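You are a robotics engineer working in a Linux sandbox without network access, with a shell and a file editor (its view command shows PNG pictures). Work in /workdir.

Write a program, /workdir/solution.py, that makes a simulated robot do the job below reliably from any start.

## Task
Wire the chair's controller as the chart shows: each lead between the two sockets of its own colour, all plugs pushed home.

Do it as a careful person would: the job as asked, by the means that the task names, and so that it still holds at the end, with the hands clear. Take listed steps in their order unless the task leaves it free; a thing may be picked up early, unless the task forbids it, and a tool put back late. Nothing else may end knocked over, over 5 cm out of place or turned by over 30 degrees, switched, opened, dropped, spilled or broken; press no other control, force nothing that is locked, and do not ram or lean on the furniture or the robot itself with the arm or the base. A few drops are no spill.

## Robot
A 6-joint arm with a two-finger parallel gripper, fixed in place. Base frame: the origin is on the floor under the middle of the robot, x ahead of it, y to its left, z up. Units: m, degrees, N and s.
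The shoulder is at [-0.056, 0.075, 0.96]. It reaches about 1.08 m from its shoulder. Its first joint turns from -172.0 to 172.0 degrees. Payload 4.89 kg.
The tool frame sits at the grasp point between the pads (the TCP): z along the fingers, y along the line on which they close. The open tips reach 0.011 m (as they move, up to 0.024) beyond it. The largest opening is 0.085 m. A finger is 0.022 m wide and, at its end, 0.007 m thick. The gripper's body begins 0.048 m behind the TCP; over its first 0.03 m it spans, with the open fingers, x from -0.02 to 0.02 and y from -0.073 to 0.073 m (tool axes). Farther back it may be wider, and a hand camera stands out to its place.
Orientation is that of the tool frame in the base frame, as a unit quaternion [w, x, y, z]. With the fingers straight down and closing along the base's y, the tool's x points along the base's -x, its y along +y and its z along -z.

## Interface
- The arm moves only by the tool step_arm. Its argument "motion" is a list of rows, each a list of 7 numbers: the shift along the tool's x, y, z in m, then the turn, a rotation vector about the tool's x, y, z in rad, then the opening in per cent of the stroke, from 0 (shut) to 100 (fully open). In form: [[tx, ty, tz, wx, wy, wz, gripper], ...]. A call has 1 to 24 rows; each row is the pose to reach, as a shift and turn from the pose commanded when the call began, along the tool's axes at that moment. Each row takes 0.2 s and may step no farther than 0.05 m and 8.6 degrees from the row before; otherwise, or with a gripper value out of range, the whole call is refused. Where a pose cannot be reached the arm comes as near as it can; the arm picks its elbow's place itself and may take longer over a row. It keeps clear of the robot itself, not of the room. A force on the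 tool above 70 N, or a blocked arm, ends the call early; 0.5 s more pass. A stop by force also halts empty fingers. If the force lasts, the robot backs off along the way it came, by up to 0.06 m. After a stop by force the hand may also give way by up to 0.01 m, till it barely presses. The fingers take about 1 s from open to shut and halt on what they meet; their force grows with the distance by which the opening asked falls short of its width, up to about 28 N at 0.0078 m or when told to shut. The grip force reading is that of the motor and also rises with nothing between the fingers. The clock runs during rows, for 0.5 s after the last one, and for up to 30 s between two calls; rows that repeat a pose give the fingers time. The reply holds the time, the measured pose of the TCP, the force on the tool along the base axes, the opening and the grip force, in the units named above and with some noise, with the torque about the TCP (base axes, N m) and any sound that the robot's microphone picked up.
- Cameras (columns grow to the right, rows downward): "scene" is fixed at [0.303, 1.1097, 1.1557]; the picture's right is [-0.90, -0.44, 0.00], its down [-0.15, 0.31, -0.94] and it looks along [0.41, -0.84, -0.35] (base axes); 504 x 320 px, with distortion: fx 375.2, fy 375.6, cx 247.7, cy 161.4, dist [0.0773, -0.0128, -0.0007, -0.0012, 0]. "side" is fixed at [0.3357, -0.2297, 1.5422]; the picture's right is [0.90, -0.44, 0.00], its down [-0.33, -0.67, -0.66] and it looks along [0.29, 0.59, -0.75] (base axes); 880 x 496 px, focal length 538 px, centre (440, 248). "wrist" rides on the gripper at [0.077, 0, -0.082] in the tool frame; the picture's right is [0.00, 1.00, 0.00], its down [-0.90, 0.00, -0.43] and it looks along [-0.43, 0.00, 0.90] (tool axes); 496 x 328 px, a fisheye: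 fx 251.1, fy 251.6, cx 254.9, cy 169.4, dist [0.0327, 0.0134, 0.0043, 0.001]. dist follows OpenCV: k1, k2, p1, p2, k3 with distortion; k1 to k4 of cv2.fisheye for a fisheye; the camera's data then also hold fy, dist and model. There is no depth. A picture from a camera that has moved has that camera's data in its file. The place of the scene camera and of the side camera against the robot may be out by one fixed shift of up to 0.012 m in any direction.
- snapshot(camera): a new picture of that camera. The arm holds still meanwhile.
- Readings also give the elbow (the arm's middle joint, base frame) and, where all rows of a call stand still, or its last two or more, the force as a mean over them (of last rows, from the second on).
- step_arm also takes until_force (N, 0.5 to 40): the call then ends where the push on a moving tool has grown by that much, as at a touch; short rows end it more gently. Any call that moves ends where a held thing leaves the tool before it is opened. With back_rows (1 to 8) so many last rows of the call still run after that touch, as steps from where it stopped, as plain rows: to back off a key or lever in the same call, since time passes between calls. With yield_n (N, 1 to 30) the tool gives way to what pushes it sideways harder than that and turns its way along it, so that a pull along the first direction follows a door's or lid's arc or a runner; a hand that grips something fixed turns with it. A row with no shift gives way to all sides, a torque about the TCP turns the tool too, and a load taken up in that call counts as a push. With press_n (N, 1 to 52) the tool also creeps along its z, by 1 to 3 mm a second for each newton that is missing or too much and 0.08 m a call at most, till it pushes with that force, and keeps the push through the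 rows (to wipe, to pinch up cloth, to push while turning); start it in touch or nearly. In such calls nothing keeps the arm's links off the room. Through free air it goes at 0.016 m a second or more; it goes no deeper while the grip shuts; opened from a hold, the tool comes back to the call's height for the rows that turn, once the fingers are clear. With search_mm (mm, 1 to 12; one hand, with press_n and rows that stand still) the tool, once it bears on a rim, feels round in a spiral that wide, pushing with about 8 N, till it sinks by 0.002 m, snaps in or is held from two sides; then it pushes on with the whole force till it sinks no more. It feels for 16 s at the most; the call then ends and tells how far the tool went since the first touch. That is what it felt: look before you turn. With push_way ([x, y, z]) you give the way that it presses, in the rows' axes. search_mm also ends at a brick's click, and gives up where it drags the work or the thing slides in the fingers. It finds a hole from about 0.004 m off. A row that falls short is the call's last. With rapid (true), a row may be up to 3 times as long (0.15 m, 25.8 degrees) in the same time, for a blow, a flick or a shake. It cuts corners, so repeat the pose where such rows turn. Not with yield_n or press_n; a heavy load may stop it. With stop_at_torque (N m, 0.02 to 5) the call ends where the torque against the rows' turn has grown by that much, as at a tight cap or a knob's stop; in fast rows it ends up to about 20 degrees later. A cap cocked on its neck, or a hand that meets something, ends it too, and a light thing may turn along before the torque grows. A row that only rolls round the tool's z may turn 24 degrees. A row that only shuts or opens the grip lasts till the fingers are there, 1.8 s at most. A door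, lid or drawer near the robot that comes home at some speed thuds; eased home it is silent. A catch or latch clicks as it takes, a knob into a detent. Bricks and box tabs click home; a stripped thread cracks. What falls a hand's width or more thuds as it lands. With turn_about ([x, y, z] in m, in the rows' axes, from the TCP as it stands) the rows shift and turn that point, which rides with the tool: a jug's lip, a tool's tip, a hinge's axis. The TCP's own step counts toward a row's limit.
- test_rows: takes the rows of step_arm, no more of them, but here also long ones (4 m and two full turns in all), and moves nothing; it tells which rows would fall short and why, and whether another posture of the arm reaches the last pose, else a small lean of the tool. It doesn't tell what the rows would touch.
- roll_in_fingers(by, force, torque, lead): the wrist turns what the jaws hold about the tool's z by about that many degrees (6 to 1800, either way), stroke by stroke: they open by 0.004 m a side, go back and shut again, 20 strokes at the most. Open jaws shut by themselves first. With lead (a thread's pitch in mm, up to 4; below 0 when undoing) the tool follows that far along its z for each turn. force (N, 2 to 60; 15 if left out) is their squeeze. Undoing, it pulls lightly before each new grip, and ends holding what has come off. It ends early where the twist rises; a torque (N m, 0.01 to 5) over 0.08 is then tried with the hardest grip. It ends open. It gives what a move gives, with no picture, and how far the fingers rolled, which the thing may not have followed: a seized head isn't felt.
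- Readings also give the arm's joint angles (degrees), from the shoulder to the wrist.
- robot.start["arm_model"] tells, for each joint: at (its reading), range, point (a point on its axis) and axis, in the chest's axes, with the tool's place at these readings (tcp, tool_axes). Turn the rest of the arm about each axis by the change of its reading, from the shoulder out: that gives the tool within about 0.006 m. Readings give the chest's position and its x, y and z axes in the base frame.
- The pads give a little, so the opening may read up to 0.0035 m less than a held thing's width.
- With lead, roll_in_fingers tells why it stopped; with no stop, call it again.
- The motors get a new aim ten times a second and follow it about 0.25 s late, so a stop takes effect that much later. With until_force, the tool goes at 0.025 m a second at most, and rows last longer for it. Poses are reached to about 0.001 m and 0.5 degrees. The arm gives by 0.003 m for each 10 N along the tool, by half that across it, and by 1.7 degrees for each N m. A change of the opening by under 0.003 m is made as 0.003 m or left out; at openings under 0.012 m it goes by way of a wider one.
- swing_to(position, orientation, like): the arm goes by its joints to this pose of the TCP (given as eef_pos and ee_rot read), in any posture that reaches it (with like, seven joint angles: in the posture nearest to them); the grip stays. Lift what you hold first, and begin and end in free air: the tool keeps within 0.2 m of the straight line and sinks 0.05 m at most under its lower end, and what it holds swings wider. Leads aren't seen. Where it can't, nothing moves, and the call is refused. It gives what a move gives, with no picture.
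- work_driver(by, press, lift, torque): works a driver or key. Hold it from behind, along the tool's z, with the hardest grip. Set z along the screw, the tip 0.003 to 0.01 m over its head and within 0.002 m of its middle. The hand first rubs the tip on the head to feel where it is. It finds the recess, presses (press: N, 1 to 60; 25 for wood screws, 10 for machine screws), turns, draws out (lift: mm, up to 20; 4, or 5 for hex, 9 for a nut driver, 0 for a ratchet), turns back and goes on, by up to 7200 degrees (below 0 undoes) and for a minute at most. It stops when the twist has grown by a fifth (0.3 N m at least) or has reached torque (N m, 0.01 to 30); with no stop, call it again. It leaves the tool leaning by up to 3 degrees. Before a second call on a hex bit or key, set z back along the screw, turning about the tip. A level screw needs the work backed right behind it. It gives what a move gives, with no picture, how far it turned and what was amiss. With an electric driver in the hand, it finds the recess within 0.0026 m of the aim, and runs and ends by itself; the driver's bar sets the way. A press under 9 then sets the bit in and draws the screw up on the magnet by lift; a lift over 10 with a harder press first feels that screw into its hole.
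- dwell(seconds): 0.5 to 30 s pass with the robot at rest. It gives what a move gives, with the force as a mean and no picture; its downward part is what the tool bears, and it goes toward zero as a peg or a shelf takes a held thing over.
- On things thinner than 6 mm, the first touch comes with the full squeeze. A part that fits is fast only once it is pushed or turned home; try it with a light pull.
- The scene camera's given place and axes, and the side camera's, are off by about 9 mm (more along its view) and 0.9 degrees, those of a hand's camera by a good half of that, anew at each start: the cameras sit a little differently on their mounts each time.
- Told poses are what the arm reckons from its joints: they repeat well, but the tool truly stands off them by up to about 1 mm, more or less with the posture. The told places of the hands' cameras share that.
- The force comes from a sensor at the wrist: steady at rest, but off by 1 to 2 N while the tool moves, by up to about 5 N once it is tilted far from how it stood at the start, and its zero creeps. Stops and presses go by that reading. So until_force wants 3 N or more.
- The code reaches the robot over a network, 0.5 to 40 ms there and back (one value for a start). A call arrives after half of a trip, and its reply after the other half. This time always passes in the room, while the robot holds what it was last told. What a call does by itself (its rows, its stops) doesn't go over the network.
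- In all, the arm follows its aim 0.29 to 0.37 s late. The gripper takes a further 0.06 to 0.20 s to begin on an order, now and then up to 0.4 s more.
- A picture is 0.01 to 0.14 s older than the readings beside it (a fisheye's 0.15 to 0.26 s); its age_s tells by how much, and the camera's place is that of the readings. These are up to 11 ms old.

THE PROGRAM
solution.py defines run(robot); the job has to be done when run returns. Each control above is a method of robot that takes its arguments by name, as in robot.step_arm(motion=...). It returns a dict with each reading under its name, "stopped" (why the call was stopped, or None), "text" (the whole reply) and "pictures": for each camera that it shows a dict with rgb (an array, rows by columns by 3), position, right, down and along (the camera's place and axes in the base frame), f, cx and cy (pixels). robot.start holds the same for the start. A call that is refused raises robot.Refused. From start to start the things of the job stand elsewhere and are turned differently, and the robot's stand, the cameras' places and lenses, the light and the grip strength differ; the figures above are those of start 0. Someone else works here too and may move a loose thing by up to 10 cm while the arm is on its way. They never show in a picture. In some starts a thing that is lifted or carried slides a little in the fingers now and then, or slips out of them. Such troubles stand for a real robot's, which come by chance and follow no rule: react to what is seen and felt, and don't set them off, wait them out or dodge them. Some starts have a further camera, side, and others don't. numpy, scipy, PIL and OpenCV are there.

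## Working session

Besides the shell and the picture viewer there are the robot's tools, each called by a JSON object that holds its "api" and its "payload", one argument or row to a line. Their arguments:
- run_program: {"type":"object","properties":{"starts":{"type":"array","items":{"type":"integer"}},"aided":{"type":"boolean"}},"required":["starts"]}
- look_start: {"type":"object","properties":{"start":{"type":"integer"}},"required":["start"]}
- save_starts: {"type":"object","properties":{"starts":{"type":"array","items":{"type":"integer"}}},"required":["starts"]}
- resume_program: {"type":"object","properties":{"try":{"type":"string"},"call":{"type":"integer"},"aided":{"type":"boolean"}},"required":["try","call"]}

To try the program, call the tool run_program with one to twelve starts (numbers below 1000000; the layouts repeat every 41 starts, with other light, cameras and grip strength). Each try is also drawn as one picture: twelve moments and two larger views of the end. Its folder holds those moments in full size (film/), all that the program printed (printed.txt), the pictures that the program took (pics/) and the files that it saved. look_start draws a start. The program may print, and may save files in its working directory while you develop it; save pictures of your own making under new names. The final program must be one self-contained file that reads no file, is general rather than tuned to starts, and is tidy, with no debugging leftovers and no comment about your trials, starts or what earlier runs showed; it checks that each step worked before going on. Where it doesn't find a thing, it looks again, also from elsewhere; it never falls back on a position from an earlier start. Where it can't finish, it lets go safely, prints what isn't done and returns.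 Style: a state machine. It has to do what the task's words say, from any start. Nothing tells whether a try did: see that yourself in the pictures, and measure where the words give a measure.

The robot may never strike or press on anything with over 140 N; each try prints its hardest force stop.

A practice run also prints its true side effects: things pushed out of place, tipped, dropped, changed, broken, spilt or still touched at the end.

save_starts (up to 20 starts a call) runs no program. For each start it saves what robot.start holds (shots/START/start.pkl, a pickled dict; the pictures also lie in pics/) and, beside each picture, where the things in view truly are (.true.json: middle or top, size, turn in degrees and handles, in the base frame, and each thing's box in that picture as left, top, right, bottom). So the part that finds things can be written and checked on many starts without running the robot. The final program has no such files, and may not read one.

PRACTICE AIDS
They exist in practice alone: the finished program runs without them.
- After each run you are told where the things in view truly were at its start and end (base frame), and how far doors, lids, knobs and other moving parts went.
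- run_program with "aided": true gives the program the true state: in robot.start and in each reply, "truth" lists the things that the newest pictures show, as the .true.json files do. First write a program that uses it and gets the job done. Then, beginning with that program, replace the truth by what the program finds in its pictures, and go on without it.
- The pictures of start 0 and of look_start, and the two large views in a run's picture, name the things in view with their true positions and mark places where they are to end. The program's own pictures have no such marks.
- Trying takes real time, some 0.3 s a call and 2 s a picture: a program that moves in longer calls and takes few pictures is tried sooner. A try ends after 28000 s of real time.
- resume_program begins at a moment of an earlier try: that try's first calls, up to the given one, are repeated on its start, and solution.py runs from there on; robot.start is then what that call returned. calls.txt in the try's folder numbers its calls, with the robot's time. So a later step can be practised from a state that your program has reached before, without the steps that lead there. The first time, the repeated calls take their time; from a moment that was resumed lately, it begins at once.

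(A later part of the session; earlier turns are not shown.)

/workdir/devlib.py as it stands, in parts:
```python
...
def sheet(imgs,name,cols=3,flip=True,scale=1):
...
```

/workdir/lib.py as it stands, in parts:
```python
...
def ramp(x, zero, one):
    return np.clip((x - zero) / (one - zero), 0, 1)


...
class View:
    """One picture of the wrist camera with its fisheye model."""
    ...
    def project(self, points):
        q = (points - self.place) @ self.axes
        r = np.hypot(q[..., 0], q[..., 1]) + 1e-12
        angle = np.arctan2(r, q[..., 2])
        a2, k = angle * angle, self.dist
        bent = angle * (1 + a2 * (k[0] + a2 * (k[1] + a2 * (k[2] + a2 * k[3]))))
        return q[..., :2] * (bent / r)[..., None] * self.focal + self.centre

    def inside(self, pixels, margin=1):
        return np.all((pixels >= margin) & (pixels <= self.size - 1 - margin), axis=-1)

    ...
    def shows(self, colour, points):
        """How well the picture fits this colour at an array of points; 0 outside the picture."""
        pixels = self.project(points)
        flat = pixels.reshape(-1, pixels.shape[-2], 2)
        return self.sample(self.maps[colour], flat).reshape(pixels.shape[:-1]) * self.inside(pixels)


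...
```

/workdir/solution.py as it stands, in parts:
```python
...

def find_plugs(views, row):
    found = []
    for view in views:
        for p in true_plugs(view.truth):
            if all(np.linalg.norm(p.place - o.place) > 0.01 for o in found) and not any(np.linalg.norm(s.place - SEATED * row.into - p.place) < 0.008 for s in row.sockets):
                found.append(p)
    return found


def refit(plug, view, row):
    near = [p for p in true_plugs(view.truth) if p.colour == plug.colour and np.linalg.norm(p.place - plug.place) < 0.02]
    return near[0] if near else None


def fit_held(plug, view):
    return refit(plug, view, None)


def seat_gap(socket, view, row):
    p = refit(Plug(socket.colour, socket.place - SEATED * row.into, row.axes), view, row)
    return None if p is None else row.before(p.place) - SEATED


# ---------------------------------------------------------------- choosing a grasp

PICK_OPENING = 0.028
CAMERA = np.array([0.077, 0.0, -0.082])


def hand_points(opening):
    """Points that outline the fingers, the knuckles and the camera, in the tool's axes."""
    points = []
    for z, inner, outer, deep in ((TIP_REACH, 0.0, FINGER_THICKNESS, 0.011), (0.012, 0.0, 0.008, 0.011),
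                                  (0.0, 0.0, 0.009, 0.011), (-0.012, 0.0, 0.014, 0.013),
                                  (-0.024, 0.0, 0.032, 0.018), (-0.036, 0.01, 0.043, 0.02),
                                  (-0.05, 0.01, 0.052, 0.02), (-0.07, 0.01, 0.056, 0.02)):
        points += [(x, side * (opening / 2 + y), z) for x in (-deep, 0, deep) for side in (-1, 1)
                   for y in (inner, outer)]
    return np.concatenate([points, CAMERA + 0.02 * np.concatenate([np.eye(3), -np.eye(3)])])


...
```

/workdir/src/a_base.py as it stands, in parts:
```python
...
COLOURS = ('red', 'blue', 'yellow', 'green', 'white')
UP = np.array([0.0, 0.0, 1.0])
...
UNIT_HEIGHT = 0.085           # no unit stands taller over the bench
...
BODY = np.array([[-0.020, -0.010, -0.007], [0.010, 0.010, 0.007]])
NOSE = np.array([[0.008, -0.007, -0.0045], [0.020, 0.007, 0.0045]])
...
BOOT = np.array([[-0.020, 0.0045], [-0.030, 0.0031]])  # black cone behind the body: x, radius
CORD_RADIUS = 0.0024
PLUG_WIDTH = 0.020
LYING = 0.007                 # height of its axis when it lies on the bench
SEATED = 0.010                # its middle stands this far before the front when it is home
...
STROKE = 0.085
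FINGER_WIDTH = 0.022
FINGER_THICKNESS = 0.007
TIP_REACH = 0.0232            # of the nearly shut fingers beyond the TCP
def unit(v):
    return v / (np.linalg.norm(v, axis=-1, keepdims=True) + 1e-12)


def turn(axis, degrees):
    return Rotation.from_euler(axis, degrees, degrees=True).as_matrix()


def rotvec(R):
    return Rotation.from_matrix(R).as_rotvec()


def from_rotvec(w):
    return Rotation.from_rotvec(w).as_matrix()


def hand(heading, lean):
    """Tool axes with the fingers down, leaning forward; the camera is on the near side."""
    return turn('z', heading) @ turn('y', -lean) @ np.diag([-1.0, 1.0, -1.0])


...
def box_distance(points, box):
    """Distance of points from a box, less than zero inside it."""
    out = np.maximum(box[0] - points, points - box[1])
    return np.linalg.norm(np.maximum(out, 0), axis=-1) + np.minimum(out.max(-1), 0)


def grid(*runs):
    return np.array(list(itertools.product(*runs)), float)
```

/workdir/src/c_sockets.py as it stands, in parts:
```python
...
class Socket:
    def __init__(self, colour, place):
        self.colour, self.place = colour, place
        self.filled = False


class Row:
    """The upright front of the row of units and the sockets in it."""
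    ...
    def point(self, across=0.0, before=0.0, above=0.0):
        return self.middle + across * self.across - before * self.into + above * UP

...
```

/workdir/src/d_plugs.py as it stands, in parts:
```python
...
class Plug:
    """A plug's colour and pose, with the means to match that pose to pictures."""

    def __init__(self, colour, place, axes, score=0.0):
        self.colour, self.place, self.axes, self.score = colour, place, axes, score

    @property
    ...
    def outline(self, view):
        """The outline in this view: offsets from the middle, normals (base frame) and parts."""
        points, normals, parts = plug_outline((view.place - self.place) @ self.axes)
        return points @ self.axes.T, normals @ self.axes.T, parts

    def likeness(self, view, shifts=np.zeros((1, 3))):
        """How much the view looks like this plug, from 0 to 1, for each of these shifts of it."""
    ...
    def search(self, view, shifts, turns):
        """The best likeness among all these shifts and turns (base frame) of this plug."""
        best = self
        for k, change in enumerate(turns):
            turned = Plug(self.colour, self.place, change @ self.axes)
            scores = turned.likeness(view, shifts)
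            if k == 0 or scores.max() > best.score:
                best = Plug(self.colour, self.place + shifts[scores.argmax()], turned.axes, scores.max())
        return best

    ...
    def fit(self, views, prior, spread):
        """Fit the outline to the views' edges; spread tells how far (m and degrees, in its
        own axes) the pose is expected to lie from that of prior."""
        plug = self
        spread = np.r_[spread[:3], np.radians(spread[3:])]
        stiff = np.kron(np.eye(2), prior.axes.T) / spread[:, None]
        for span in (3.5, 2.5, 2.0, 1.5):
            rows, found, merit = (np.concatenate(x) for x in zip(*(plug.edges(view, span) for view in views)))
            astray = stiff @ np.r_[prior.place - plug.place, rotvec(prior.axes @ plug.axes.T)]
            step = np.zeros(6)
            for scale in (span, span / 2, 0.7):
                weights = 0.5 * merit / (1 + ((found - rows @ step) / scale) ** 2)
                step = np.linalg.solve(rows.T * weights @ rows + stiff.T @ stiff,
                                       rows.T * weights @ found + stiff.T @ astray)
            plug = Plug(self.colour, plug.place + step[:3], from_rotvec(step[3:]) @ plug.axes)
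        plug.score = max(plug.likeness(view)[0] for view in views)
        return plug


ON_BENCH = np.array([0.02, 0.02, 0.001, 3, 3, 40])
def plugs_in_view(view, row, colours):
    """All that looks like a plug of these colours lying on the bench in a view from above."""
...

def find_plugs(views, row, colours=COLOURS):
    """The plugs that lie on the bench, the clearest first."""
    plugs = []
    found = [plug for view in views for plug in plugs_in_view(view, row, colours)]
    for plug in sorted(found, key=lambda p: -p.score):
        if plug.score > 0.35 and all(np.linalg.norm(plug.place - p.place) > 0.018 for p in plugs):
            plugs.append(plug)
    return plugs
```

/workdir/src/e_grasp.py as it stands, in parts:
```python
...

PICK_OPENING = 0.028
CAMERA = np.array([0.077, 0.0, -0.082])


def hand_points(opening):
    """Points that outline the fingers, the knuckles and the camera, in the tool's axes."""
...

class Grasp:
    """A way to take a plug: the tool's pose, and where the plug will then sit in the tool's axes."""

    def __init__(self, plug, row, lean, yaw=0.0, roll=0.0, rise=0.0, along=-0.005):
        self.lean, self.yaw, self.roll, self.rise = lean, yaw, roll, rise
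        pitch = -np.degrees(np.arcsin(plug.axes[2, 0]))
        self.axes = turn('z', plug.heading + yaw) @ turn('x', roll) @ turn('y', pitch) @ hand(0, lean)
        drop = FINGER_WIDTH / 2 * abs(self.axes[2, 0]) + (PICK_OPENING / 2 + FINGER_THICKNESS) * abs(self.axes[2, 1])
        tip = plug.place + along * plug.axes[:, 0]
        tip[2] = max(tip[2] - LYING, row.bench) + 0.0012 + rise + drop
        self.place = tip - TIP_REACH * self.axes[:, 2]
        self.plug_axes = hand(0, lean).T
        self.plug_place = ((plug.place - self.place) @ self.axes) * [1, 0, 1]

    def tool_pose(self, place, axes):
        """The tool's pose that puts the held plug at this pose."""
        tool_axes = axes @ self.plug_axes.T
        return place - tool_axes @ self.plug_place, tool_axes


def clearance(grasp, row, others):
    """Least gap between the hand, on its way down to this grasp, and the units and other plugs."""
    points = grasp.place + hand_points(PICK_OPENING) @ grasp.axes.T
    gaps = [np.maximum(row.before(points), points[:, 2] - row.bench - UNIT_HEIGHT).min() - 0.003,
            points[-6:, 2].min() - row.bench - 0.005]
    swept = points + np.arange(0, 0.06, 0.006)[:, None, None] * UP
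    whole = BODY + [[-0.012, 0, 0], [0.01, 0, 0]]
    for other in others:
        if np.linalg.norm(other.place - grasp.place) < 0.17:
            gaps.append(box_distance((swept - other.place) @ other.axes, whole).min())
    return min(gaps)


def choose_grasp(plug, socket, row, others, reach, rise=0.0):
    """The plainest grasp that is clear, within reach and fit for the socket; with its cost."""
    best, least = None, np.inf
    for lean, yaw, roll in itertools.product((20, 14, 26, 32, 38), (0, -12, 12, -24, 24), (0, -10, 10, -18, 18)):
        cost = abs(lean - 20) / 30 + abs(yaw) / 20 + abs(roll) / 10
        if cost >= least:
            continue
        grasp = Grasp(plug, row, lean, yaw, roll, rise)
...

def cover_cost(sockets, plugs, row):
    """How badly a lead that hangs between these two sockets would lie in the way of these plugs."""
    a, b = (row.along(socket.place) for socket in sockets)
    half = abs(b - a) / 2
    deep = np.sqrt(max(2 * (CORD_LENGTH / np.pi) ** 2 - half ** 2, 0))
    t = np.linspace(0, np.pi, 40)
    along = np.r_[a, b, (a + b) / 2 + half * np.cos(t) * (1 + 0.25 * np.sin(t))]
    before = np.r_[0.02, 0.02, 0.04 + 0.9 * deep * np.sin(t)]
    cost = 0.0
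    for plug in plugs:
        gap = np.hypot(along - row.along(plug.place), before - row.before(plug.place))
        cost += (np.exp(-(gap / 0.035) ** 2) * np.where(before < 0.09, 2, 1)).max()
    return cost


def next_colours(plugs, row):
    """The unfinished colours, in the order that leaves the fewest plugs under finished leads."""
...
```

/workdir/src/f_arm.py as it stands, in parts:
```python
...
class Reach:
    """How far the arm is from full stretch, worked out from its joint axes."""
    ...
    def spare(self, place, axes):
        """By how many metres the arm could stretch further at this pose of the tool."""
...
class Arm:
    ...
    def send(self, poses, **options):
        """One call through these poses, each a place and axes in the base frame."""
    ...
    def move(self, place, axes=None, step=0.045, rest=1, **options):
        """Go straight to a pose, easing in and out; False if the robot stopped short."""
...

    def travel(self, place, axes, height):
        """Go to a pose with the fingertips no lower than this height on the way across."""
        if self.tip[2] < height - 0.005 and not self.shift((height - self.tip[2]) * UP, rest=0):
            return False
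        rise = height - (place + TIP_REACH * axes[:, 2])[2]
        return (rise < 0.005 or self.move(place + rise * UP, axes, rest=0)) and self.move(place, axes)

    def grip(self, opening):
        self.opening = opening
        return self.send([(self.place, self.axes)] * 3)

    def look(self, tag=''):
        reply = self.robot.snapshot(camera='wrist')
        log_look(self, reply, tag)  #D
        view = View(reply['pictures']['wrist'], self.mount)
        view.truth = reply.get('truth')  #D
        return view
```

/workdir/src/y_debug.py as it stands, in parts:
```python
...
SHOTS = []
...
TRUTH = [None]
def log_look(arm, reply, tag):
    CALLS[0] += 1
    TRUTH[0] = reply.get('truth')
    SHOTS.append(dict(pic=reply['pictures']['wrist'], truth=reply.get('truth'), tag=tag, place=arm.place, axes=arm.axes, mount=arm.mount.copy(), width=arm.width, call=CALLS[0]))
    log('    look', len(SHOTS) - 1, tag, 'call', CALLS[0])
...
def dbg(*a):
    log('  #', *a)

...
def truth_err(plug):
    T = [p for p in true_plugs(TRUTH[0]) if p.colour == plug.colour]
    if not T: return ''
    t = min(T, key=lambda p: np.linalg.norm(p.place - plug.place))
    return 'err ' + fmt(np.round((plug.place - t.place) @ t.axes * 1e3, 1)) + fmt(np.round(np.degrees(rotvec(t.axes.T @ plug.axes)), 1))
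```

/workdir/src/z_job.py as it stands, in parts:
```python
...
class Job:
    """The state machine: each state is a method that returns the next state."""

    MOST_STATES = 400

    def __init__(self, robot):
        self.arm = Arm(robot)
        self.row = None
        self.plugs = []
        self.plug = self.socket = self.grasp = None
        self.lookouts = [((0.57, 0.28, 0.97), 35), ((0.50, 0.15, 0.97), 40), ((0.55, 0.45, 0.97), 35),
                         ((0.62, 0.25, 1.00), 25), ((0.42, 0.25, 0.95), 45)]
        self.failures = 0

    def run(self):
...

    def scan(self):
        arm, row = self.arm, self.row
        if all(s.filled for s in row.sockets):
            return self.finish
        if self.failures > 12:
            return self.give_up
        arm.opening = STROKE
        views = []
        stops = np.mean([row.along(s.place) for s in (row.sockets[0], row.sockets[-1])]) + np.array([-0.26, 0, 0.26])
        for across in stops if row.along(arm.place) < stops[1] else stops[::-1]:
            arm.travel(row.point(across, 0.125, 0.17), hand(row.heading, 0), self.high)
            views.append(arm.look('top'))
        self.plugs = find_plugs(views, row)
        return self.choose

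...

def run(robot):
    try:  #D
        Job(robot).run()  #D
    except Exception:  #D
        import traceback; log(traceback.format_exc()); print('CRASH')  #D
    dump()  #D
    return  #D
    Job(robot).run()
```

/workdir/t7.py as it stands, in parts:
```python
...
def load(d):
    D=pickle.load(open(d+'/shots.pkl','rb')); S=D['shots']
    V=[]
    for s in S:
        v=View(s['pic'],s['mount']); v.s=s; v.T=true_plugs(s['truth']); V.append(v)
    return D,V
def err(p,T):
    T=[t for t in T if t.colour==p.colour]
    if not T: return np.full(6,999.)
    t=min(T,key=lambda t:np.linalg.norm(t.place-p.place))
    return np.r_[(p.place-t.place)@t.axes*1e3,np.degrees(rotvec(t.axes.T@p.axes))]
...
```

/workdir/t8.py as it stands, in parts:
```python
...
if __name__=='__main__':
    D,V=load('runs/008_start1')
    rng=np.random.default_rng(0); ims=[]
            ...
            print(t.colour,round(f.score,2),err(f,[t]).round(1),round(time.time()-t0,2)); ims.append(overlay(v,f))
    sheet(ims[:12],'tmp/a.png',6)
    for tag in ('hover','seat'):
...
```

```bash
cd /workdir && python3 - <<'EOF'
s=open('src/d_plugs.py').read()
s=s.replace('''    def __init__(self, colour, place, axes, score=0.0):
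        self.colour, self.place, self.axes, self.score = colour, place, axes, score
''','''    def __init__(self, colour, place, axes, where='loose'):
        self.colour, self.place, self.axes, self.where = colour, place, axes, where
        self.score = 0.0

    def moved(self, shift=0.0, change=np.eye(3)):
        return Plug(self.colour, self.place + shift, change @ self.axes, self.where)

    def points(self, own):
        """Points given in the plug's axes, in the base frame."""
        return self.place + own @ self.axes.T
''')
s=s.replace('''        return points @ self.axes.T, normals @ self.axes.T, parts
''','''        if self.where == 'held':        # the pads cover the flanks
            keep = (parts > 0) | (abs(normals[:, 0]) > 1e-6) | (points[:, 0] > 0.004)
        else:                           # a socket hides the nose and has the body's colour
            keep = (points[:, 0] < 0.007) | (self.where == 'loose')
        return points[keep] @ self.axes.T, normals[keep] @ self.axes.T, parts[keep]
''')
s=s.replace('''            turned = Plug(self.colour, self.place, change @ self.axes)
            scores = turned.likeness(view, shifts)
            if k == 0 or scores.max() > best.score:
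                best = Plug(self.colour, self.place + shifts[scores.argmax()], turned.axes, scores.max())
''','''            scores = self.moved(change=change).likeness(view, shifts)
            if k == 0 or scores.max() > best.score:
                best = self.moved(shifts[scores.argmax()], change)
                best.score = scores.max()
''')
s=s.replace("plug = Plug(self.colour, plug.place + step[:3], from_rotvec(step[3:]) @ plug.axes)","plug = plug.moved(step[:3], from_rotvec(step[3:]))")
s=s.replace("        plug.score = max(plug.likeness(view)[0] for view in views)","        plug.score = plug.likeness(views[0])[0]")
a=s.index('def find_plugs')
s=s[:a]+'''def find_plugs(views, row):
    """The plugs that lie on the bench: for each empty socket one at the most, the clearest first."""
    wanted = [socket.colour for socket in row.sockets if not socket.filled]
    found = [plug for view in views for plug in plugs_in_view(view, row, sorted(set(wanted)))]
    plugs = []
    for plug in sorted(found, key=lambda p: -p.score):
        if (plug.score > 0.4 and plug.colour in wanted and row.before(plug.place) > 0.012
                and all(np.linalg.norm(plug.place - p.place) > 0.018 for p in plugs)):
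            plugs.append(plug)
            wanted.remove(plug.colour)
    return plugs


def locate_loose(plug, close, others, row):
    """The exact pose of a plug from a close view, with its height from the other views; or None."""
    shifts = grid(np.arange(-0.016, 0.021, 0.002), np.arange(-0.01, 0.011, 0.002), (0,)) @ turn('z', plug.heading).T
    seen = plug.search(close, shifts, [turn('z', a) for a in (-20, -10, 0, 10, 20)])
    seen = seen.fit([close], seen, ON_BENCH)
    if seen.score < 0.4:
        return None
    other = max(others, key=lambda view: plug.likeness(view)[0])
    sights = unit(np.array([seen.place - close.place, other.place - plug.place]))
    steps = np.linalg.lstsq(sights.T, plug.place - seen.place, rcond=None)[0]
    crossing = seen.moved(steps[0] * sights[0])
    if (np.linalg.norm(steps @ sights + seen.place - plug.place) < 0.003
            and crossing.place[2] > row.bench + LYING + 0.002):
        raised = crossing.fit([close, other], crossing, np.array([0.01, 0.01, 0.005, 15, 15, 20]))
        if raised.score > seen.score - 0.02:
            return raised
    return seen


def locate_held(expected, view):
    """The pose of the plug in the fingers, where it may have slid and tipped; or None."""
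    shifts = grid(np.arange(-0.012, 0.013, 0.0015), (-0.0015, 0, 0.0015), (-0.003, 0, 0.003)) @ expected.axes.T
    seen = expected.search(view, shifts, [from_rotvec(a * expected.axes[:, 1]) for a in np.arange(-0.4, 0.41, 0.1)])
    seen = seen.fit([view], expected, np.array([0.005, 0.003, 0.005, 1, 10, 1]))
    if np.linalg.norm(np.cross(seen.place - expected.place, unit(expected.place - view.place)) @ expected.axes[:, 1]) < 0.0008:
        seen = seen.fit([view], expected, np.array([0.0006, 0.003, 0.0006, 1, 5, 1]))
    return seen if seen.score > 0.4 else None


def locate_seated(socket, view, row):
    """The plug that sticks in this socket, whether home or not; or None."""
    home = Plug(socket.colour, socket.place - SEATED * row.into, row.axes, 'seated')
    seen = home.search(view, np.arange(-0.001, 0.013, 0.001)[:, None] * -row.into, [np.eye(3)])
    seen = seen.fit([view], seen, np.array([0.005, 0.001, 0.0005, 2, 3, 3]))
    return seen if seen.score > 0.4 else None


def crowding(points, views, colours):
    """How surely a cord or plug of one of these colours is at each point: all views must allow it."""
    blind = [np.maximum(view.shows('black', points), ~view.inside(view.project(points))) for view in views]
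    allowed = [np.min([np.maximum(view.shows(colour, points), b) for view, b in zip(views, blind)], 0)
               for colour in colours]
    return np.clip(np.max(allowed, 0) - np.min(blind, 0), 0, 1)


def trace_cord(plug, view, row):
    """Follow the cord from the plug's boot: its points, 5 mm apart, and its headings toward the plug."""
    paths = plug.points(np.array([[[BOOT[1, 0], 0, 0]]]))
    headings, scores = np.radians([[plug.heading]]), np.zeros(1)
    bends = np.radians(np.arange(-12, 13, 3))
    for _ in range(18):
        paths, headings, scores = (np.repeat(x, len(bends), 0) for x in (paths, headings, scores))
        bend = np.resize(bends, len(scores))
        heading = headings[:, -1] + bend
        ends = paths[:, -1] - 0.005 * np.c_[np.cos(heading), np.sin(heading), 0 * heading]
        ends[:, 2] += 0.15 * (row.bench + CORD_RADIUS - ends[:, 2])
        across = np.array([-0.0017, 0, 0.0017])[:, None, None] * np.c_[-np.sin(heading), np.cos(heading), 0 * heading]
        scores = scores + view.shows(plug.colour, ends + across).mean(0) - 4 * bend ** 2
        best = np.argsort(-scores)[:60]
        paths = np.concatenate([paths, ends[:, None]], 1)[best]
        headings, scores = np.c_[headings, heading][best], scores[best]
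    return paths[0], np.degrees(headings[0])


'''
open('src/d_plugs.py','w').write(s)

s=open('src/e_grasp.py').read()
a=s.index('class Grasp'); b=s.index('def cover_cost')
s=s[:a]+'''class Grasp:
    """A pose of the open hand round a plug or cord, with the fingertips at a given height."""

    def __init__(self, middle, axes, floor, opening):
        self.axes, self.opening = axes, opening
        drop = FINGER_WIDTH / 2 * abs(axes[2, 0]) + (opening / 2 + FINGER_THICKNESS) * abs(axes[2, 1])
        self.place = np.array([*middle[:2], floor + drop]) - TIP_REACH * axes[:, 2]
        self.cost = 0.0


class Hold:
    """Where a plug sits in the fingers."""

    def __init__(self, plug, place, axes):
        self.colour = plug.colour
        self.offset, self.axes = (plug.place - place) @ axes, axes.T @ plug.axes

    def centred(self):
        """The same once the shutting fingers have brought the plug in line with them."""
        ahead = unit(self.axes[:, 0] * [1, 0, 1])
        self.offset = self.offset * [1, 0, 1]
        self.axes = np.array([ahead, [0, 1, 0], np.cross(ahead, [0, 1, 0])]).T
        return self

    def plug(self, place, axes):
        return Plug(self.colour, place + axes @ self.offset, axes @ self.axes, 'held')

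    def tool_pose(self, place, axes):
        """The tool's pose that puts the plug at this pose."""
        tool_axes = axes @ self.axes.T
        return place - tool_axes @ self.offset, tool_axes


class Scene:
    """The bench as last seen; judges where the hand can go."""

    def __init__(self, row, reach, views):
        self.row, self.reach, self.views = row, reach, views
        self.plugs = find_plugs(views, row)

    def clearance(self, grasp, target):
        """Least gap between the hand, on its way down to a grasp, and the units and other plugs."""
        row = self.row
        points = grasp.place + hand_points(grasp.opening) @ grasp.axes.T
        gaps = [np.maximum(row.before(points), points[:, 2] - row.bench - UNIT_HEIGHT).min() - 0.003,
                points[-6:, 2].min() - row.bench - 0.005]
        swept = points + np.arange(0, 0.06, 0.006)[:, None, None] * UP
        seated = [Plug(s.colour, s.place - SEATED * row.into, row.axes) for s in row.sockets if s.filled]
        for other in self.plugs + seated:
            if np.linalg.norm(other.place - grasp.place) < 0.17 and np.linalg.norm(other.place - target.place) > 0.015:
                gaps.append(box_distance((swept - other.place) @ other.axes, BODY + [[-0.01, 0, 0], [0.01, 0, 0]]).min())
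        return min(gaps)

    def cords_at(self, middle, heading, xs, ys, heights, colours=COLOURS):
        """The area, in square centimetres, that cords at these heights cover of a patch of the bench."""
        cells = grid(np.arange(*xs, 0.002), np.arange(*ys, 0.002), (0,)) @ turn('z', heading).T
        points = [*middle[:2], self.row.bench] + cells + np.array(heights)[:, None, None] * UP
        return 0.04 * ramp(crowding(points, self.views, colours).max(0), 0.4, 0.8).sum()

    def cords_round(self, plug, along):
        """How much cord lies on the bench where the fingers would stand, and how much above it."""
        xs, flanks = (along - 0.012, along + 0.012), ((-0.023, -0.011), (0.013, 0.025))
        strange = [colour for colour in COLOURS if colour != plug.colour]
        low = sum(self.cords_at(plug.place, plug.heading, xs, ys, [CORD_RADIUS]) for ys in flanks)
        high = sum(self.cords_at(plug.place, plug.heading, xs, ys, ALOFT) for ys in flanks)
        return low, high + self.cords_at(plug.place, plug.heading, xs, (-0.010, 0.011), ALOFT, strange)

    def fit_for(self, hold, socket):
        """Whether a plug held like this can be pushed home."""
        place, axes = hold.tool_pose(socket.place - SEATED * self.row.into, self.row.axes)
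        points = place + hand_points(PLUG_WIDTH) @ axes.T
        return (self.reach.spare(place, axes) > 0.016
                and self.row.before(points[points[:, 2] < self.row.bench + UNIT_HEIGHT]).min() > 0.001)

    def plug_grasp(self, plug, socket):
        """The plainest grasp of a plug that is clear, within reach and fit for its socket; or None."""
        best = None
        pitch = turn('y', -np.degrees(np.arcsin(plug.axes[2, 0])))
        for along, penalty in ((-0.005, 0.0), (-0.009, 0.2), (-0.013, 0.6)):
            low, high = self.cords_round(plug, along)
            rise = 0.0055 if low > 0.08 else 0.0012
            floor = max(plug.place[2] - LYING + 0.0012, self.row.bench + rise)
            for lean, yaw, roll in itertools.product((20, 14, 26, 32, 37, 41), (0, -12, 12, -24, 24), (0, -10, 10, -18, 18)):
                cost = (penalty + 0.3 * (low > 0.08) + BLOCKED * min(high / 0.25, 1.5)
                        + abs(lean - 20) / 30 + abs(yaw) / 20 + abs(roll) / 10)
                if best and cost >= best.cost:
                    continue
                axes = turn('z', plug.heading + yaw) @ turn('x', roll) @ pitch @ hand(0, lean)
                grasp = Grasp(plug.place + along * plug.axes[:, 0], axes, floor, PICK_OPENING)
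                if (self.reach.spare(grasp.place, axes) > 0.004
                        and self.fit_for(Hold(plug, grasp.place, axes).centred(), socket)):
                    grasp.cost = cost + max(0.003 - self.clearance(grasp, plug), 0) / 0.001
                    grasp.info = dict(along=along, lean=lean, yaw=yaw, roll=roll, low=round(low, 2), high=round(high, 2))  #D
                    if not best or grasp.cost < best.cost:
                        best = grasp
        return best

    def cord_grasp(self, plug, view, tries):
        """A clear grasp of the cord near its plug, farther back the more tries have failed; or None."""
        best = None
        points, headings = trace_cord(plug, view, self.row)
        for k in range(1, len(points) - 2):
            if view.shows(plug.colour, points[None, k:k + 3]).mean() < 0.6:
                continue
            cords = sum(self.cords_at(points[k], headings[k], (-0.013, 0.013), ys, [CORD_RADIUS, 0.008, *ALOFT])
                        for ys in ((-0.017, -0.005), (0.007, 0.019)))
            for lean, back in itertools.product((10, 0, 20, 30), (0, 180)):
                grasp = Grasp(points[k], hand(headings[k] + back, lean), self.row.bench + 0.0006, CORD_OPENING)
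                facing = abs((headings[k] + back - self.row.heading + 180) % 360 - 180)
                if self.reach.spare(grasp.place, grasp.axes) > 0.004 and facing < 120:
                    grasp.cost = (6 * cords + abs(k - 2 - 4 * (tries % 3)) / 8 + abs(lean - 10) / 40 + facing / 200
                                  + max(0.003 - self.clearance(grasp, plug), 0) / 0.001)
                    grasp.info = dict(k=k, lean=lean, back=back, cords=round(cords, 2))  #D
                    if not best or grasp.cost < best.cost:
                        best = grasp
        return best

    def way_out(self, plug, grasp):
        """The shift, mostly backward, that takes a plug to where the fingers have room round it."""
        row = self.row
        anchors = [s.place for s in row.sockets if s.colour == plug.colour and s.filled]

        def cost(shift):
            there = plug.moved(shift)
            low, high = self.cords_round(there, -0.005)
            near = [np.linalg.norm(p.place - there.place) for p in self.plugs if p is not plug]
            return (10 * high + 1.5 * low + 10 * np.linalg.norm(shift) + 8 * abs(shift @ plug.axes[:, 1])
                    + 100 * max(0.055 - min(near, default=1), 0)
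                    + 100 * max(0.075 - row.before(there.place), row.before(there.place) - 0.23, 0)
                    + 100 * sum(max(np.linalg.norm(a - there.place) - 0.3, 0) for a in anchors)
                    + 200 * max(0.01 - self.reach.spare(grasp.place + shift, grasp.axes), 0))

        shifts = grid((-0.03, -0.045, -0.06, -0.08, -0.1), np.arange(-0.06, 0.061, 0.015), (0,))
        return min(shifts @ turn('z', plug.heading).T, key=cost)


'''+s[b:]
s=s.replace("PICK_OPENING = 0.028\n","""PICK_OPENING = 0.028
CORD_OPENING = 0.016
ALOFT = np.arange(0.015, 0.05, 0.003)  # heights at which a cord lies on a plug or hangs over it
BLOCKED = 3.0                 # cost from which a grasp is not tried
""")
open('src/e_grasp.py','w').write(s)

s=open('src/z_job.py').read()
a=s.index('    def scan(self):'); b=s.index('def run(robot):')
s=s[:a]+'''    def overview(self, stops, before, above):
        """Pictures of the bench from above, at these stops along the row."""
        arm, row = self.arm, self.row
        arm.opening = STROKE
        middle = np.mean([row.along(socket.place) for socket in (row.sockets[0], row.sockets[-1])])
        views = []
        for across in sorted(middle + np.array(stops), reverse=bool(row.along(arm.place) > middle)):
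            arm.travel(*arm.within_reach(row.point(across, before, above), row.heading, 0), self.high)
            views.append(arm.look('top'))
        return views

    def scan(self):
        """Find the loose plugs; look again from elsewhere while some are missing."""
        row = self.row
        empty = sum(not socket.filled for socket in row.sockets)
        if not empty:
            return self.check_all
        if sum(socket.tries for socket in row.sockets) > self.MOST_TRIES:
            return self.give_up
        views = []
        for stops, before, above in (((-0.26, 0, 0.26), 0.125, 0.17), ((-0.42, -0.14, 0.14, 0.42), 0.23, 0.15),
                                     ((-0.36, -0.18, 0, 0.18, 0.36), 0.04, 0.11)):
            views += self.overview(stops, before, above)
            self.scene = Scene(row, self.arm.reach, views)
            dbg('found', len(self.scene.plugs), 'of', empty, [(p.colour, round(float(p.score), 2)) for p in self.scene.plugs if p.score < 0.6])  #D
            if len(self.scene.plugs) == empty:
                break
        return self.choose

    def choose(self):
        """Pick the next plug: one that is free, and whose cord will not come to lie on others."""
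        row, scene = self.row, self.scene
        options = []
        for rank, colour in enumerate(next_colours(scene.plugs, row)):
            plugs = sorted((p for p in scene.plugs if p.colour == colour), key=lambda p: row.along(p.place))
            sockets = [s for s in row.sockets if s.colour == colour and not s.filled]
            if len(plugs) < len(sockets):
                sockets.sort(key=lambda s: sum(np.linalg.norm(s.place - p.place) for p in plugs))
            for plug, socket, outward in zip(plugs, sockets, (-1, 1)):
                grasp = scene.plug_grasp(plug, socket)
                cost = min(grasp.cost, BLOCKED) if grasp else BLOCKED
                if len(sockets) == 1:
                    cost -= BLOCKED
                else:
                    cost += 2 * ramp(outward * (row.along(plug.place) - row.along(socket.place)), 0.0, 0.1)
                    cost += 2 * (len(plugs) == 1)
                options.append((cost + 1.5 * rank + 0.7 * socket.tries, plug, socket, grasp))
                dbg('option', colour, plug.place, round(plug.heading), round(options[-1][0], 2), grasp and grasp.info, truth_err(plug))  #D
        if not options:
            return self.check_all
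        _, self.plug, self.socket, self.grasp = min(options, key=lambda option: option[0])
        dbg('chosen', self.plug.colour, self.plug.place, round(self.plug.heading), 'to', self.socket.place)  #D
        return self.approach

    def retry(self, why, state=None):
        dbg('FAIL', why, self.socket.colour)  #D
        self.socket.tries += 1
        return state or self.scan

    def approach(self):
        """Look at the plug from close by, and settle how to take it."""
        arm, scene, plug = self.arm, self.scene, self.plug
        arm.opening = 0.05
        if self.grasp and self.grasp.cost < BLOCKED:
            arm.travel(self.grasp.place + 0.062 * UP - 0.012 * plug.axes[:, 0], self.grasp.axes, self.high)
        else:
            facing = np.clip((plug.heading - self.row.heading + 180) % 360 - 180, -60, 60)
            over = np.array([*(plug.place - 0.025 * self.row.into)[:2], self.high + 0.012])
            arm.travel(*arm.within_reach(over, self.row.heading + facing, 10), self.high)
        view = arm.look('hover')
        seen = locate_loose(plug, view, scene.views, self.row)
        if seen is None:
            return self.retry('moved')
        dbg('hover', seen.score, seen.place, truth_err(seen))  #D
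        if np.linalg.norm(seen.place - plug.place) > 0.006 and seen.place[2] < self.row.bench + LYING + 0.002:
            scene.views = []
        scene.views.append(view)
        scene.plugs[scene.plugs.index(plug)] = self.plug = seen
        self.grasp = scene.plug_grasp(seen, self.socket)
        dbg('grasp', self.grasp and (round(self.grasp.cost, 2), self.grasp.info))  #D
        if self.grasp and self.grasp.cost < BLOCKED and self.socket.misses < 2:
            return self.take
        return self.pull_out

    def descend(self, grasp):
        """Lower the open fingers to a grasp, feeling the way; by how much they fell short."""
        arm = self.arm
        arm.opening = grasp.opening
        arm.move(grasp.place + max(arm.place[2] - grasp.place[2] - 0.005, 0.055) * UP, grasp.axes, rest=2)
        arm.move(grasp.place + 0.055 * UP, grasp.axes, rest=2)
        arm.move(grasp.place, grasp.axes, until_force=5)
        dbg('short', (arm.place - grasp.place) * 1e3)  #D
        return np.linalg.norm(arm.place - grasp.place)

    def let_go(self, opening=PICK_OPENING + 0.002):
        self.arm.grip(opening)
        self.arm.shift(0.05 * UP, step=0.02)

    def pull_out(self):
        """Draw a plug that the fingers cannot get at into the open, by its cord."""
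        arm, scene = self.arm, self.scene
        self.socket.misses = 0
        grasp = scene.cord_grasp(self.plug, scene.views[-1], self.socket.tries)
        if not grasp:
            return self.retry('no cord')
        shift = scene.way_out(self.plug, grasp)
        dbg('pull', grasp.cost, grasp.info, shift)  #D
        if self.descend(grasp) < 0.004:
            arm.grip(0.0)
            arm.look('cord')  #D
            if 0.001 < arm.width < 0.012:
                arm.shift(0.004 * UP)
                arm.shift(shift, until_force=8)
                arm.shift(-0.003 * UP, until_force=4)
        self.let_go(CORD_OPENING)
        return self.retry('pulled')

    def take(self):
        """Grip the plug by its flanks."""
        arm = self.arm
        if self.descend(self.grasp) < 0.007:
            arm.grip(0.0)
            if abs(arm.width - PLUG_WIDTH) < 0.002:
                self.hold = Hold(self.plug, arm.place, arm.axes).centred()
                self.pushes = 0
                return self.carry
        arm.look('badgrip')  #D
        self.let_go()
        self.socket.misses += 1
        return self.retry('take')

    @property
    def held(self):
        return self.hold.plug(self.arm.place, self.arm.axes)

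    @property
    def holding(self):
        return self.arm.width > PLUG_WIDTH - 0.004

    @property
    def gap(self):
        """How far the held plug is from home."""
        return self.row.before(self.held.place) - SEATED

    def at_socket(self, gap, above=0.0):
        """The tool's pose that holds the plug in line with its socket, so far from home."""
        return self.hold.tool_pose(self.socket.place - (SEATED + gap) * self.row.into + above * UP, self.row.axes)

    def carry(self):
        """Bring the plug before its socket, over the leads that are already in."""
        arm, plug = self.arm, self.plug
        back = -unit(plug.axes[:, 0] * [1, 1, 0])
        if self.scene.cords_at(plug.place, plug.heading, (0.006, 0.026), (-0.016, 0.017), ALOFT,
                               [colour for colour in COLOURS if colour != plug.colour]) > 0.2:
            dbg('back out')  #D
            arm.shift(0.035 * back + 0.002 * UP, until_force=8)
        over, axes = self.at_socket(0.028, 0.025)
        lifted = self.hold.tool_pose(np.array([*(self.held.place - 0.008 * self.row.into)[:2], self.socket.place[2] + 0.025]),
                                     self.held.axes)
        for pose in (lifted, (over, axes), self.at_socket(0.017)):
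            arm.move(*pose, until_force=10, rest=0)
            if not self.holding:
                return self.lost
            if np.linalg.norm(arm.place - pose[0]) > 0.02:
                return self.put_down
        return self.align

    def align(self):
        """See how the plug sits in the fingers, and line it up with the socket."""
        arm = self.arm
        expected = self.held
        seen = locate_held(expected, arm.look('held'))
        if not self.holding:
            return self.lost
        if seen is None:
            return self.put_down
        dbg('in hand', seen.score, (seen.place - expected.place) @ expected.axes * 1e3, np.degrees(rotvec(expected.axes.T @ seen.axes)), truth_err(seen))  #D
        self.hold = Hold(seen, arm.place, arm.axes)
        if not self.scene.fit_for(self.hold, self.socket):
            return self.put_down
        arm.move(*self.at_socket(0.015), rest=2)
        return self.insert if self.holding else self.lost

    def insert(self):
        """Feel the nose into the socket."""
        arm = self.arm
        self.pushes += 1
        arm.move(*self.at_socket(-0.002), until_force=12)
        dbg('probe gap', self.gap * 1e3, arm.snapped)  #D
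        if self.holding and not arm.snapped and self.gap > 0.0088 and self.pushes > 1:
            arm.look('rim')  #D
            arm.send([(arm.place, arm.axes)] * 4, press_n=9, search_mm=4, push_way=(self.row.into @ arm.axes).tolist())
            dbg('search gap', self.gap * 1e3, arm.snapped)  #D
            if self.holding and not arm.snapped:
                nose = self.held.points(np.array([NOSE[1, 0], 0, 0]))
                arm.move(*self.hold.tool_pose(nose - (NOSE[1, 0] + 0.002) * self.row.into, self.row.axes))
                return self.push if self.gap < 0.0088 else self.withdraw
        if not self.holding:
            return self.lost
        if arm.snapped:
            return self.release
        return self.push if self.gap <= 0.0088 else self.withdraw

    def push(self):
        """Push the plug home; it snaps as it gets there."""
        arm = self.arm
        arm.shift((self.gap + 0.009) * self.row.into, until_force=32)
        dbg('push gap', self.gap * 1e3, arm.snapped)  #D
        if not self.holding:
            return self.lost
        return self.release if arm.snapped else self.withdraw

    def withdraw(self):
        """Back out after a push that did not get home."""
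        self.arm.look('nosnap')  #D
        self.arm.shift((self.gap - 0.017) * self.row.into, until_force=10)
        dbg('withdrawn', self.gap * 1e3)  #D
        if not self.holding:
            return self.lost
        if self.gap < 0.005:
            return self.release
        return self.align if self.pushes < 4 else self.put_down

    def put_down(self):
        """Lay the plug back on the bench, to take it afresh."""
        arm, row = self.arm, self.row
        arm.look('putdown')  #D
        arm.shift(min(row.before(self.held.place) - 0.09, 0) * row.into + 0.01 * UP, until_force=8)
        arm.shift((row.bench + LYING - self.held.place[2]) * UP, until_force=4)
        self.let_go()
        return self.retry('put down')

    def lost(self):
        """The plug has left the fingers."""
        self.arm.look('lost')  #D
        self.let_go()
        near = np.linalg.norm(self.arm.place - self.socket.place) < 0.1
        self.homed = False
        return self.retry('lost', self.inspect if near else self.scan)

    def release(self):
        """Ease the push, let go and rise clear."""
        arm, row = self.arm, self.row
        push = -arm.force @ row.into
        if push > 4:
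            arm.shift(-(push - 2) * 0.00016 * row.into)
        self.let_go()
        self.homed = True
        return self.inspect

    def look_at(self, socket):
        """The plug in this socket as seen from above and before it, or None."""
        arm, row = self.arm, self.row
        arm.opening = 0.05
        arm.travel(*arm.within_reach(socket.place - 0.035 * row.into + 0.075 * UP, row.heading, 12), self.high - 0.015)
        seen = locate_seated(socket, arm.look('seat'), row)
        dbg('seat', socket.colour, seen and (round(float(seen.score), 2), round(1e3 * (row.before(seen.place) - SEATED), 1), truth_err(seen)))  #D
        return seen

    def inspect(self):
        """See whether the plug is home; one that sticks out is gripped again."""
        self.plug = self.look_at(self.socket)
        self.socket.filled = bool(self.plug and self.homed and self.row.before(self.plug.place) < SEATED + 0.0028)
        if self.socket.filled or not self.plug:
            return self.scan
        return self.retry('sticks out', self.regrip if self.socket.tries < self.MOST_TRIES / 2 else self.give_up)

    def regrip(self):
        """Take hold of a plug that sticks in its socket."""
        arm, row = self.arm, self.row
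        plug = Plug(self.plug.colour, self.socket.place - row.before(self.plug.place) * row.into, row.axes)
        for lean in (20, 26, 32, 37, 41):
            grasp = Grasp(plug.place - 0.007 * row.into, hand(row.heading, lean), plug.place[2] - LYING + 0.001, PICK_OPENING)
            if self.scene.fit_for(Hold(plug, grasp.place, grasp.axes), self.socket):
                break
        if self.descend(grasp) < 0.005:
            arm.grip(0.0)
            if abs(arm.width - PLUG_WIDTH) < 0.002:
                self.hold = Hold(plug, arm.place, arm.axes).centred()
                self.pushes = 1
                return self.push
        return self.lost

    def check_all(self):
        """Look at every socket once more."""
        for socket in self.row.sockets:
            seen = self.look_at(socket)
            if seen and not (socket.filled and self.row.before(seen.place) < SEATED + 0.0028):
                self.socket, self.homed = socket, socket.filled
                return self.inspect
            socket.filled = bool(seen)
        if all(socket.filled for socket in self.row.sockets):
            return self.finish
        self.socket = next(socket for socket in self.row.sockets if not socket.filled)
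        self.socket.tries += 4
        return self.scan

    def retreat(self):
        if self.row:
            self.arm.shift((self.high + 0.05 - self.arm.tip[2]) * UP - 0.08 * self.row.into)

    def finish(self):
        self.retreat()
        print('All leads are wired.', sum(s.tries for s in self.row.sockets), round(self.arm.reply['time_s']))

    def give_up(self):
        self.retreat()
        print('Not done:', [s.colour for s in self.row.sockets if not s.filled] if self.row else 'no sockets found')


'''+s[b:]
s=s.replace("    MOST_STATES = 400\n","    MOST_STATES = 600\n    MOST_TRIES = 24\n")
s=s.replace("""        self.plugs = []
        self.plug = self.socket = self.grasp = None
""","""        self.scene = self.plug = self.socket = self.grasp = self.hold = None
        self.pushes, self.homed = 0, False
""").replace("        self.failures = 0\n","")
open('src/z_job.py','w').write(s)
s=open('src/c_sockets.py').read()
s=s.replace("        self.filled = False\n","        self.filled = False\n        self.tries = self.misses = 0\n")
open('src/c_sockets.py','w').write(s)
s=open('src/f_arm.py').read()
s=s.replace("""    def travel(""","""    def within_reach(self, place, heading, lean):
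        \"\"\"This pose for looking, leaning further forward if the arm is too short for it.\"\"\"
        while lean < 45 and self.reach.spare(place, hand(heading, lean)) < 0.01:
            lean += 3
        return place, hand(heading, lean)

    def travel(""")
s=s.replace("""        view = View(reply['pictures']['wrist'], self.mount)
        view.truth = reply.get('truth')  #D
        return view
""","""        return View(reply['pictures']['wrist'], self.mount)
""")
open('src/f_arm.py','w').write(s)
s=open('src/y_debug.py').read()
s=s.replace("    TRUTH[0] = reply.get('truth')\n","    TRUTH[0] = (reply.get('truth') or []) + ((TRUTH[0] or []) if tag == 'top' and SHOTS[-1]['tag'] == 'top' else [])\n")
open('src/y_debug.py','w').write(s)
EOF
python3 build.py lib; python3 build.py; cat > t10.py <<'EOF'
from t8 import *
D,V=load('runs/008_start1')
row=Row(D['extra']['row']['places']); row.sockets=[Socket(c,p) for c,p in D['extra']['row']['sockets']]
reach=Reach(pickle.load(open('shots/1/start.pkl','rb')))
ims=[]
for k,v in enumerate(V):
    if v.s['tag']=='hover':
        T=sum([w.T for w in V[k-3:k]],[])
        for s in row.sockets: s.filled=any(np.linalg.norm(t.place-s.place)<0.015 for t in T)
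        t0=time.time(); sc=Scene(row,reach,V[k-3:k])
        tip=v.s['place']+TIP_REACH*v.s['axes'][:,2]-0.06*UP
        p=min(sc.plugs,key=lambda t:np.linalg.norm(t.place-tip)); so=[s for s in row.sockets if s.colour==p.colour and not s.filled][-1]
        g0=sc.plug_grasp(p,so)
        f=locate_loose(p,v,sc.views,row); sc.views.append(v); sc.plugs[sc.plugs.index(p)]=f
        g=sc.plug_grasp(f,so)
        print(k,p.colour,err(f,v.T).round(1),round(g0.cost,1),g0.info['low'],g0.info['high'],round(g.cost,1),g.info,round(time.time()-t0,1))
        if g.cost>BLOCKED and len(ims)<3:
            c=sc.cord_grasp(f,v,0); w=sc.way_out(f,c); print('   cord',c.cost,c.info,w.round(3),round(time.time()-t0,1))
            im=v.image.astype(np.uint8).copy()
            for x in v.project(trace_cord(f,v,row)[0]): cv2.circle(im,tuple(x.round().astype(int).tolist()),1,(255,0,255),-1)
            cv2.circle(im,tuple(v.project(f.place+w).round().astype(int).tolist()),5,(0,255,255),1)
            ims.append(im)
        if k>135: break
    if v.s['tag']=='seat':
        tip=v.s['place']+TIP_REACH*v.s['axes'][:,2]
        so=min(row.sockets,key=lambda s:np.linalg.norm(s.place-tip)); f=locate_seated(so,v,row)
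        print('  seat',so.colour,f and (round(f.score,2),round(1e3*(row.before(f.place)-SEATED),1)),[ (s.colour,locate_seated(s,v,row) is not None) for s in row.sockets if s is not so and abs(s.place[1]-so.place[1])<0.05])
sheet(ims,'tmp/a.png',3)
EOF
python3 t10.py
```

```text
13 yellow [ 0.5  1.2  0.3 -0.5  0.4  0. ] 0.0 0.07 0.0 0.0 {'along': -0.005, 'lean': 20, 'yaw': 0, 'roll': 0, 'low': np.float32(0.0), 'high': np.float32(0.0)} 3.5
  seat yellow (np.float32(0.57), np.float64(-0.2)) [('white', False), ('green', False)]
20 yellow [ 0.4  0.5  0.1 -0.1 -0.2 -0.3] 4.8 0.23 1.62 4.5 {'along': -0.005, 'lean': 20, 'yaw': 0, 'roll': 0, 'low': np.float32(0.07), 'high': np.float32(1.5)} 3.8
   cord 0.40380856358474887 {'k': 4, 'lean': 10, 'back': 0, 'cords': np.float32(0.0)} [-0.054  0.003  0.   ] 4.4
25 yellow [1.2 1.1 0.1 0.4 0.  0. ] 4.8 0.34 1.7 4.5 {'along': -0.005, 'lean': 20, 'yaw': 0, 'roll': 0, 'low': np.float32(0.07), 'high': np.float32(1.63)} 3.1
   cord 0.3805067420185698 {'k': 4, 'lean': 10, 'back': 0, 'cords': np.float32(0.0)} [-0.025 -0.016  0.   ] 3.7
30 red [-0.2  1.1 -0.1 -0.4  0.1 -0.6] 4.5 0.04 1.3 0.9 {'along': -0.009, 'lean': 20, 'yaw': 0, 'roll': 0, 'low': np.float32(0.0), 'high': np.float32(0.06)} 3.2
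38 red [ 0.4  1.1 -0.   0.1  0.3 -0.6] 4.8 0.59 1.94 1.7 {'along': -0.009, 'lean': 20, 'yaw': 0, 'roll': 0, 'low': np.float32(0.0), 'high': np.float32(0.13)} 3.3
  seat red (np.float32(0.61), np.float64(-1.5)) [('blue', False)]
46 yellow [ 0.5  0.7 -0.  -0.3  0.4  0.3] 4.8 0.26 1.68 4.8 {'along': -0.005, 'lean': 20, 'yaw': 0, 'roll': 0, 'low': np.float32(0.13), 'high': np.float32(1.47)} 3.1
   cord 0.5070039112410032 {'k': 5, 'lean': 10, 'back': 0, 'cords': np.float32(0.0)} [-0.025 -0.016  0.   ] 3.7
51 red [ 0.1  0.9 -0.  -0.   0.5 -0.5] 4.5 0.01 0.7 1.0 {'along': -0.009, 'lean': 20, 'yaw': 0, 'roll': 0, 'low': np.float32(0.0), 'high': np.float32(0.07)} 3.0
  seat red (np.float32(0.87), np.float64(-0.1)) []
59 green [ 1.1  0.9 -0.3 -0.1 -1.   0.5] 0.0 0.0 0.0 0.0 {'along': -0.005, 'lean': 20, 'yaw': 0, 'roll': 0, 'low': np.float32(0.0), 'high': np.float32(0.0)} 2.7
  seat green (np.float32(0.9), np.float64(-1.6)) []
67 green [ 0.5  0.6 -0.3  0.1 -0.4  0.1] 0.4 0.0 0.03 0.0 {'along': -0.005, 'lean': 20, 'yaw': 0, 'roll': 0, 'low': np.float32(0.0), 'high': np.float32(0.0)} 2.6
  seat green (np.float32(0.7), np.float64(-0.9)) [('yellow', True), ('blue', False)]
75 blue [ 0.2  1.2 -0.2 -0.3 -0.3  0.1] 0.6 0.0 0.0 0.6 {'along': -0.005, 'lean': 37, 'yaw': 0, 'roll': 0, 'low': np.float32(0.0), 'high': np.float32(0.0)} 2.0
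  seat blue (np.float32(0.65), np.float64(-0.3)) [('green', True), ('red', True)]
83 blue [ 1.7  0.8 -0.1 -0.9 -0.7 -0.3] 5.1 0.0 2.23 0.8 {'along': -0.009, 'lean': 37, 'yaw': 0, 'roll': 0, 'low': np.float32(0.0), 'high': np.float32(0.0)} 1.9
91 blue [ 1.4 -0.1 -0.2 -0.6 -0.1 -0.4] 0.8 0.0 0.0 0.8 {'along': -0.009, 'lean': 37, 'yaw': 0, 'roll': 0, 'low': np.float32(0.0), 'high': np.float32(0.0)} 2.0
  seat blue (np.float32(0.61), np.float64(-0.2)) []
99 white [0.2 1.3 0.4 0.1 0.6 0.1] 4.8 1.22 3.36 0.0 {'along': -0.005, 'lean': 20, 'yaw': 0, 'roll': 0, 'low': np.float32(0.0), 'high': np.float32(0.0)} 1.7
105 white [ 0.5  1.2  0.4 -0.3  0.4 -0.2] 4.4 0.48 0.34 0.0 {'along': -0.005, 'lean': 20, 'yaw': 0, 'roll': 0, 'low': np.float32(0.0), 'high': np.float32(0.0)} 1.6
  seat white (np.float32(0.84), np.float64(-1.2)) [('yellow', True)]
113 white [-0.4  0.5  0.3 -0.9  0.4 -0.2] 0.0 0.0 0.0 0.0 {'along': -0.005, 'lean': 20, 'yaw': 0, 'roll': 0, 'low': np.float32(0.02), 'high': np.float32(0.0)} 1.8
  seat white (np.float32(0.81), np.float64(-0.4)) []
120 yellow [ 1.   0.7 -0.3 -0.2 -0.1 -0.3] 4.5 0.07 1.37 4.5 {'along': -0.005, 'lean': 20, 'yaw': 0, 'roll': 0, 'low': np.float32(0.0), 'high': np.float32(1.35)} 1.0
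125 yellow [ 0.4  0.8 -0.3 -0.7  0.2  0.2] 4.5 0.02 1.06 4.5 {'along': -0.005, 'lean': 20, 'yaw': 0, 'roll': 0, 'low': np.float32(0.0), 'high': np.float32(1.49)} 0.9
130 yellow [ 1.4  2.5 -0.4 -0.1 -0.   4.1] 4.5 0.07 1.32 4.5 {'along': -0.005, 'lean': 20, 'yaw': 0, 'roll': 0, 'low': np.float32(0.0), 'high': np.float32(1.63)} 0.9
135 yellow [ 0.8  2.7 -0.4 -0.1  0.3  4.6] 4.5 0.0 1.04 4.5 {'along': -0.005, 'lean': 20, 'yaw': 0, 'roll': 0, 'low': np.float32(0.07), 'high': np.float32(1.63)} 0.8
140 yellow [ 0.5  0.8 -0.1 -1.  -0.2 -0.3] 4.5 0.05 0.9 4.5 {'along': -0.005, 'lean': 20, 'yaw': 0, 'roll': 0, 'low': np.float32(0.01), 'high': np.float32(1.66)} 0.8
```

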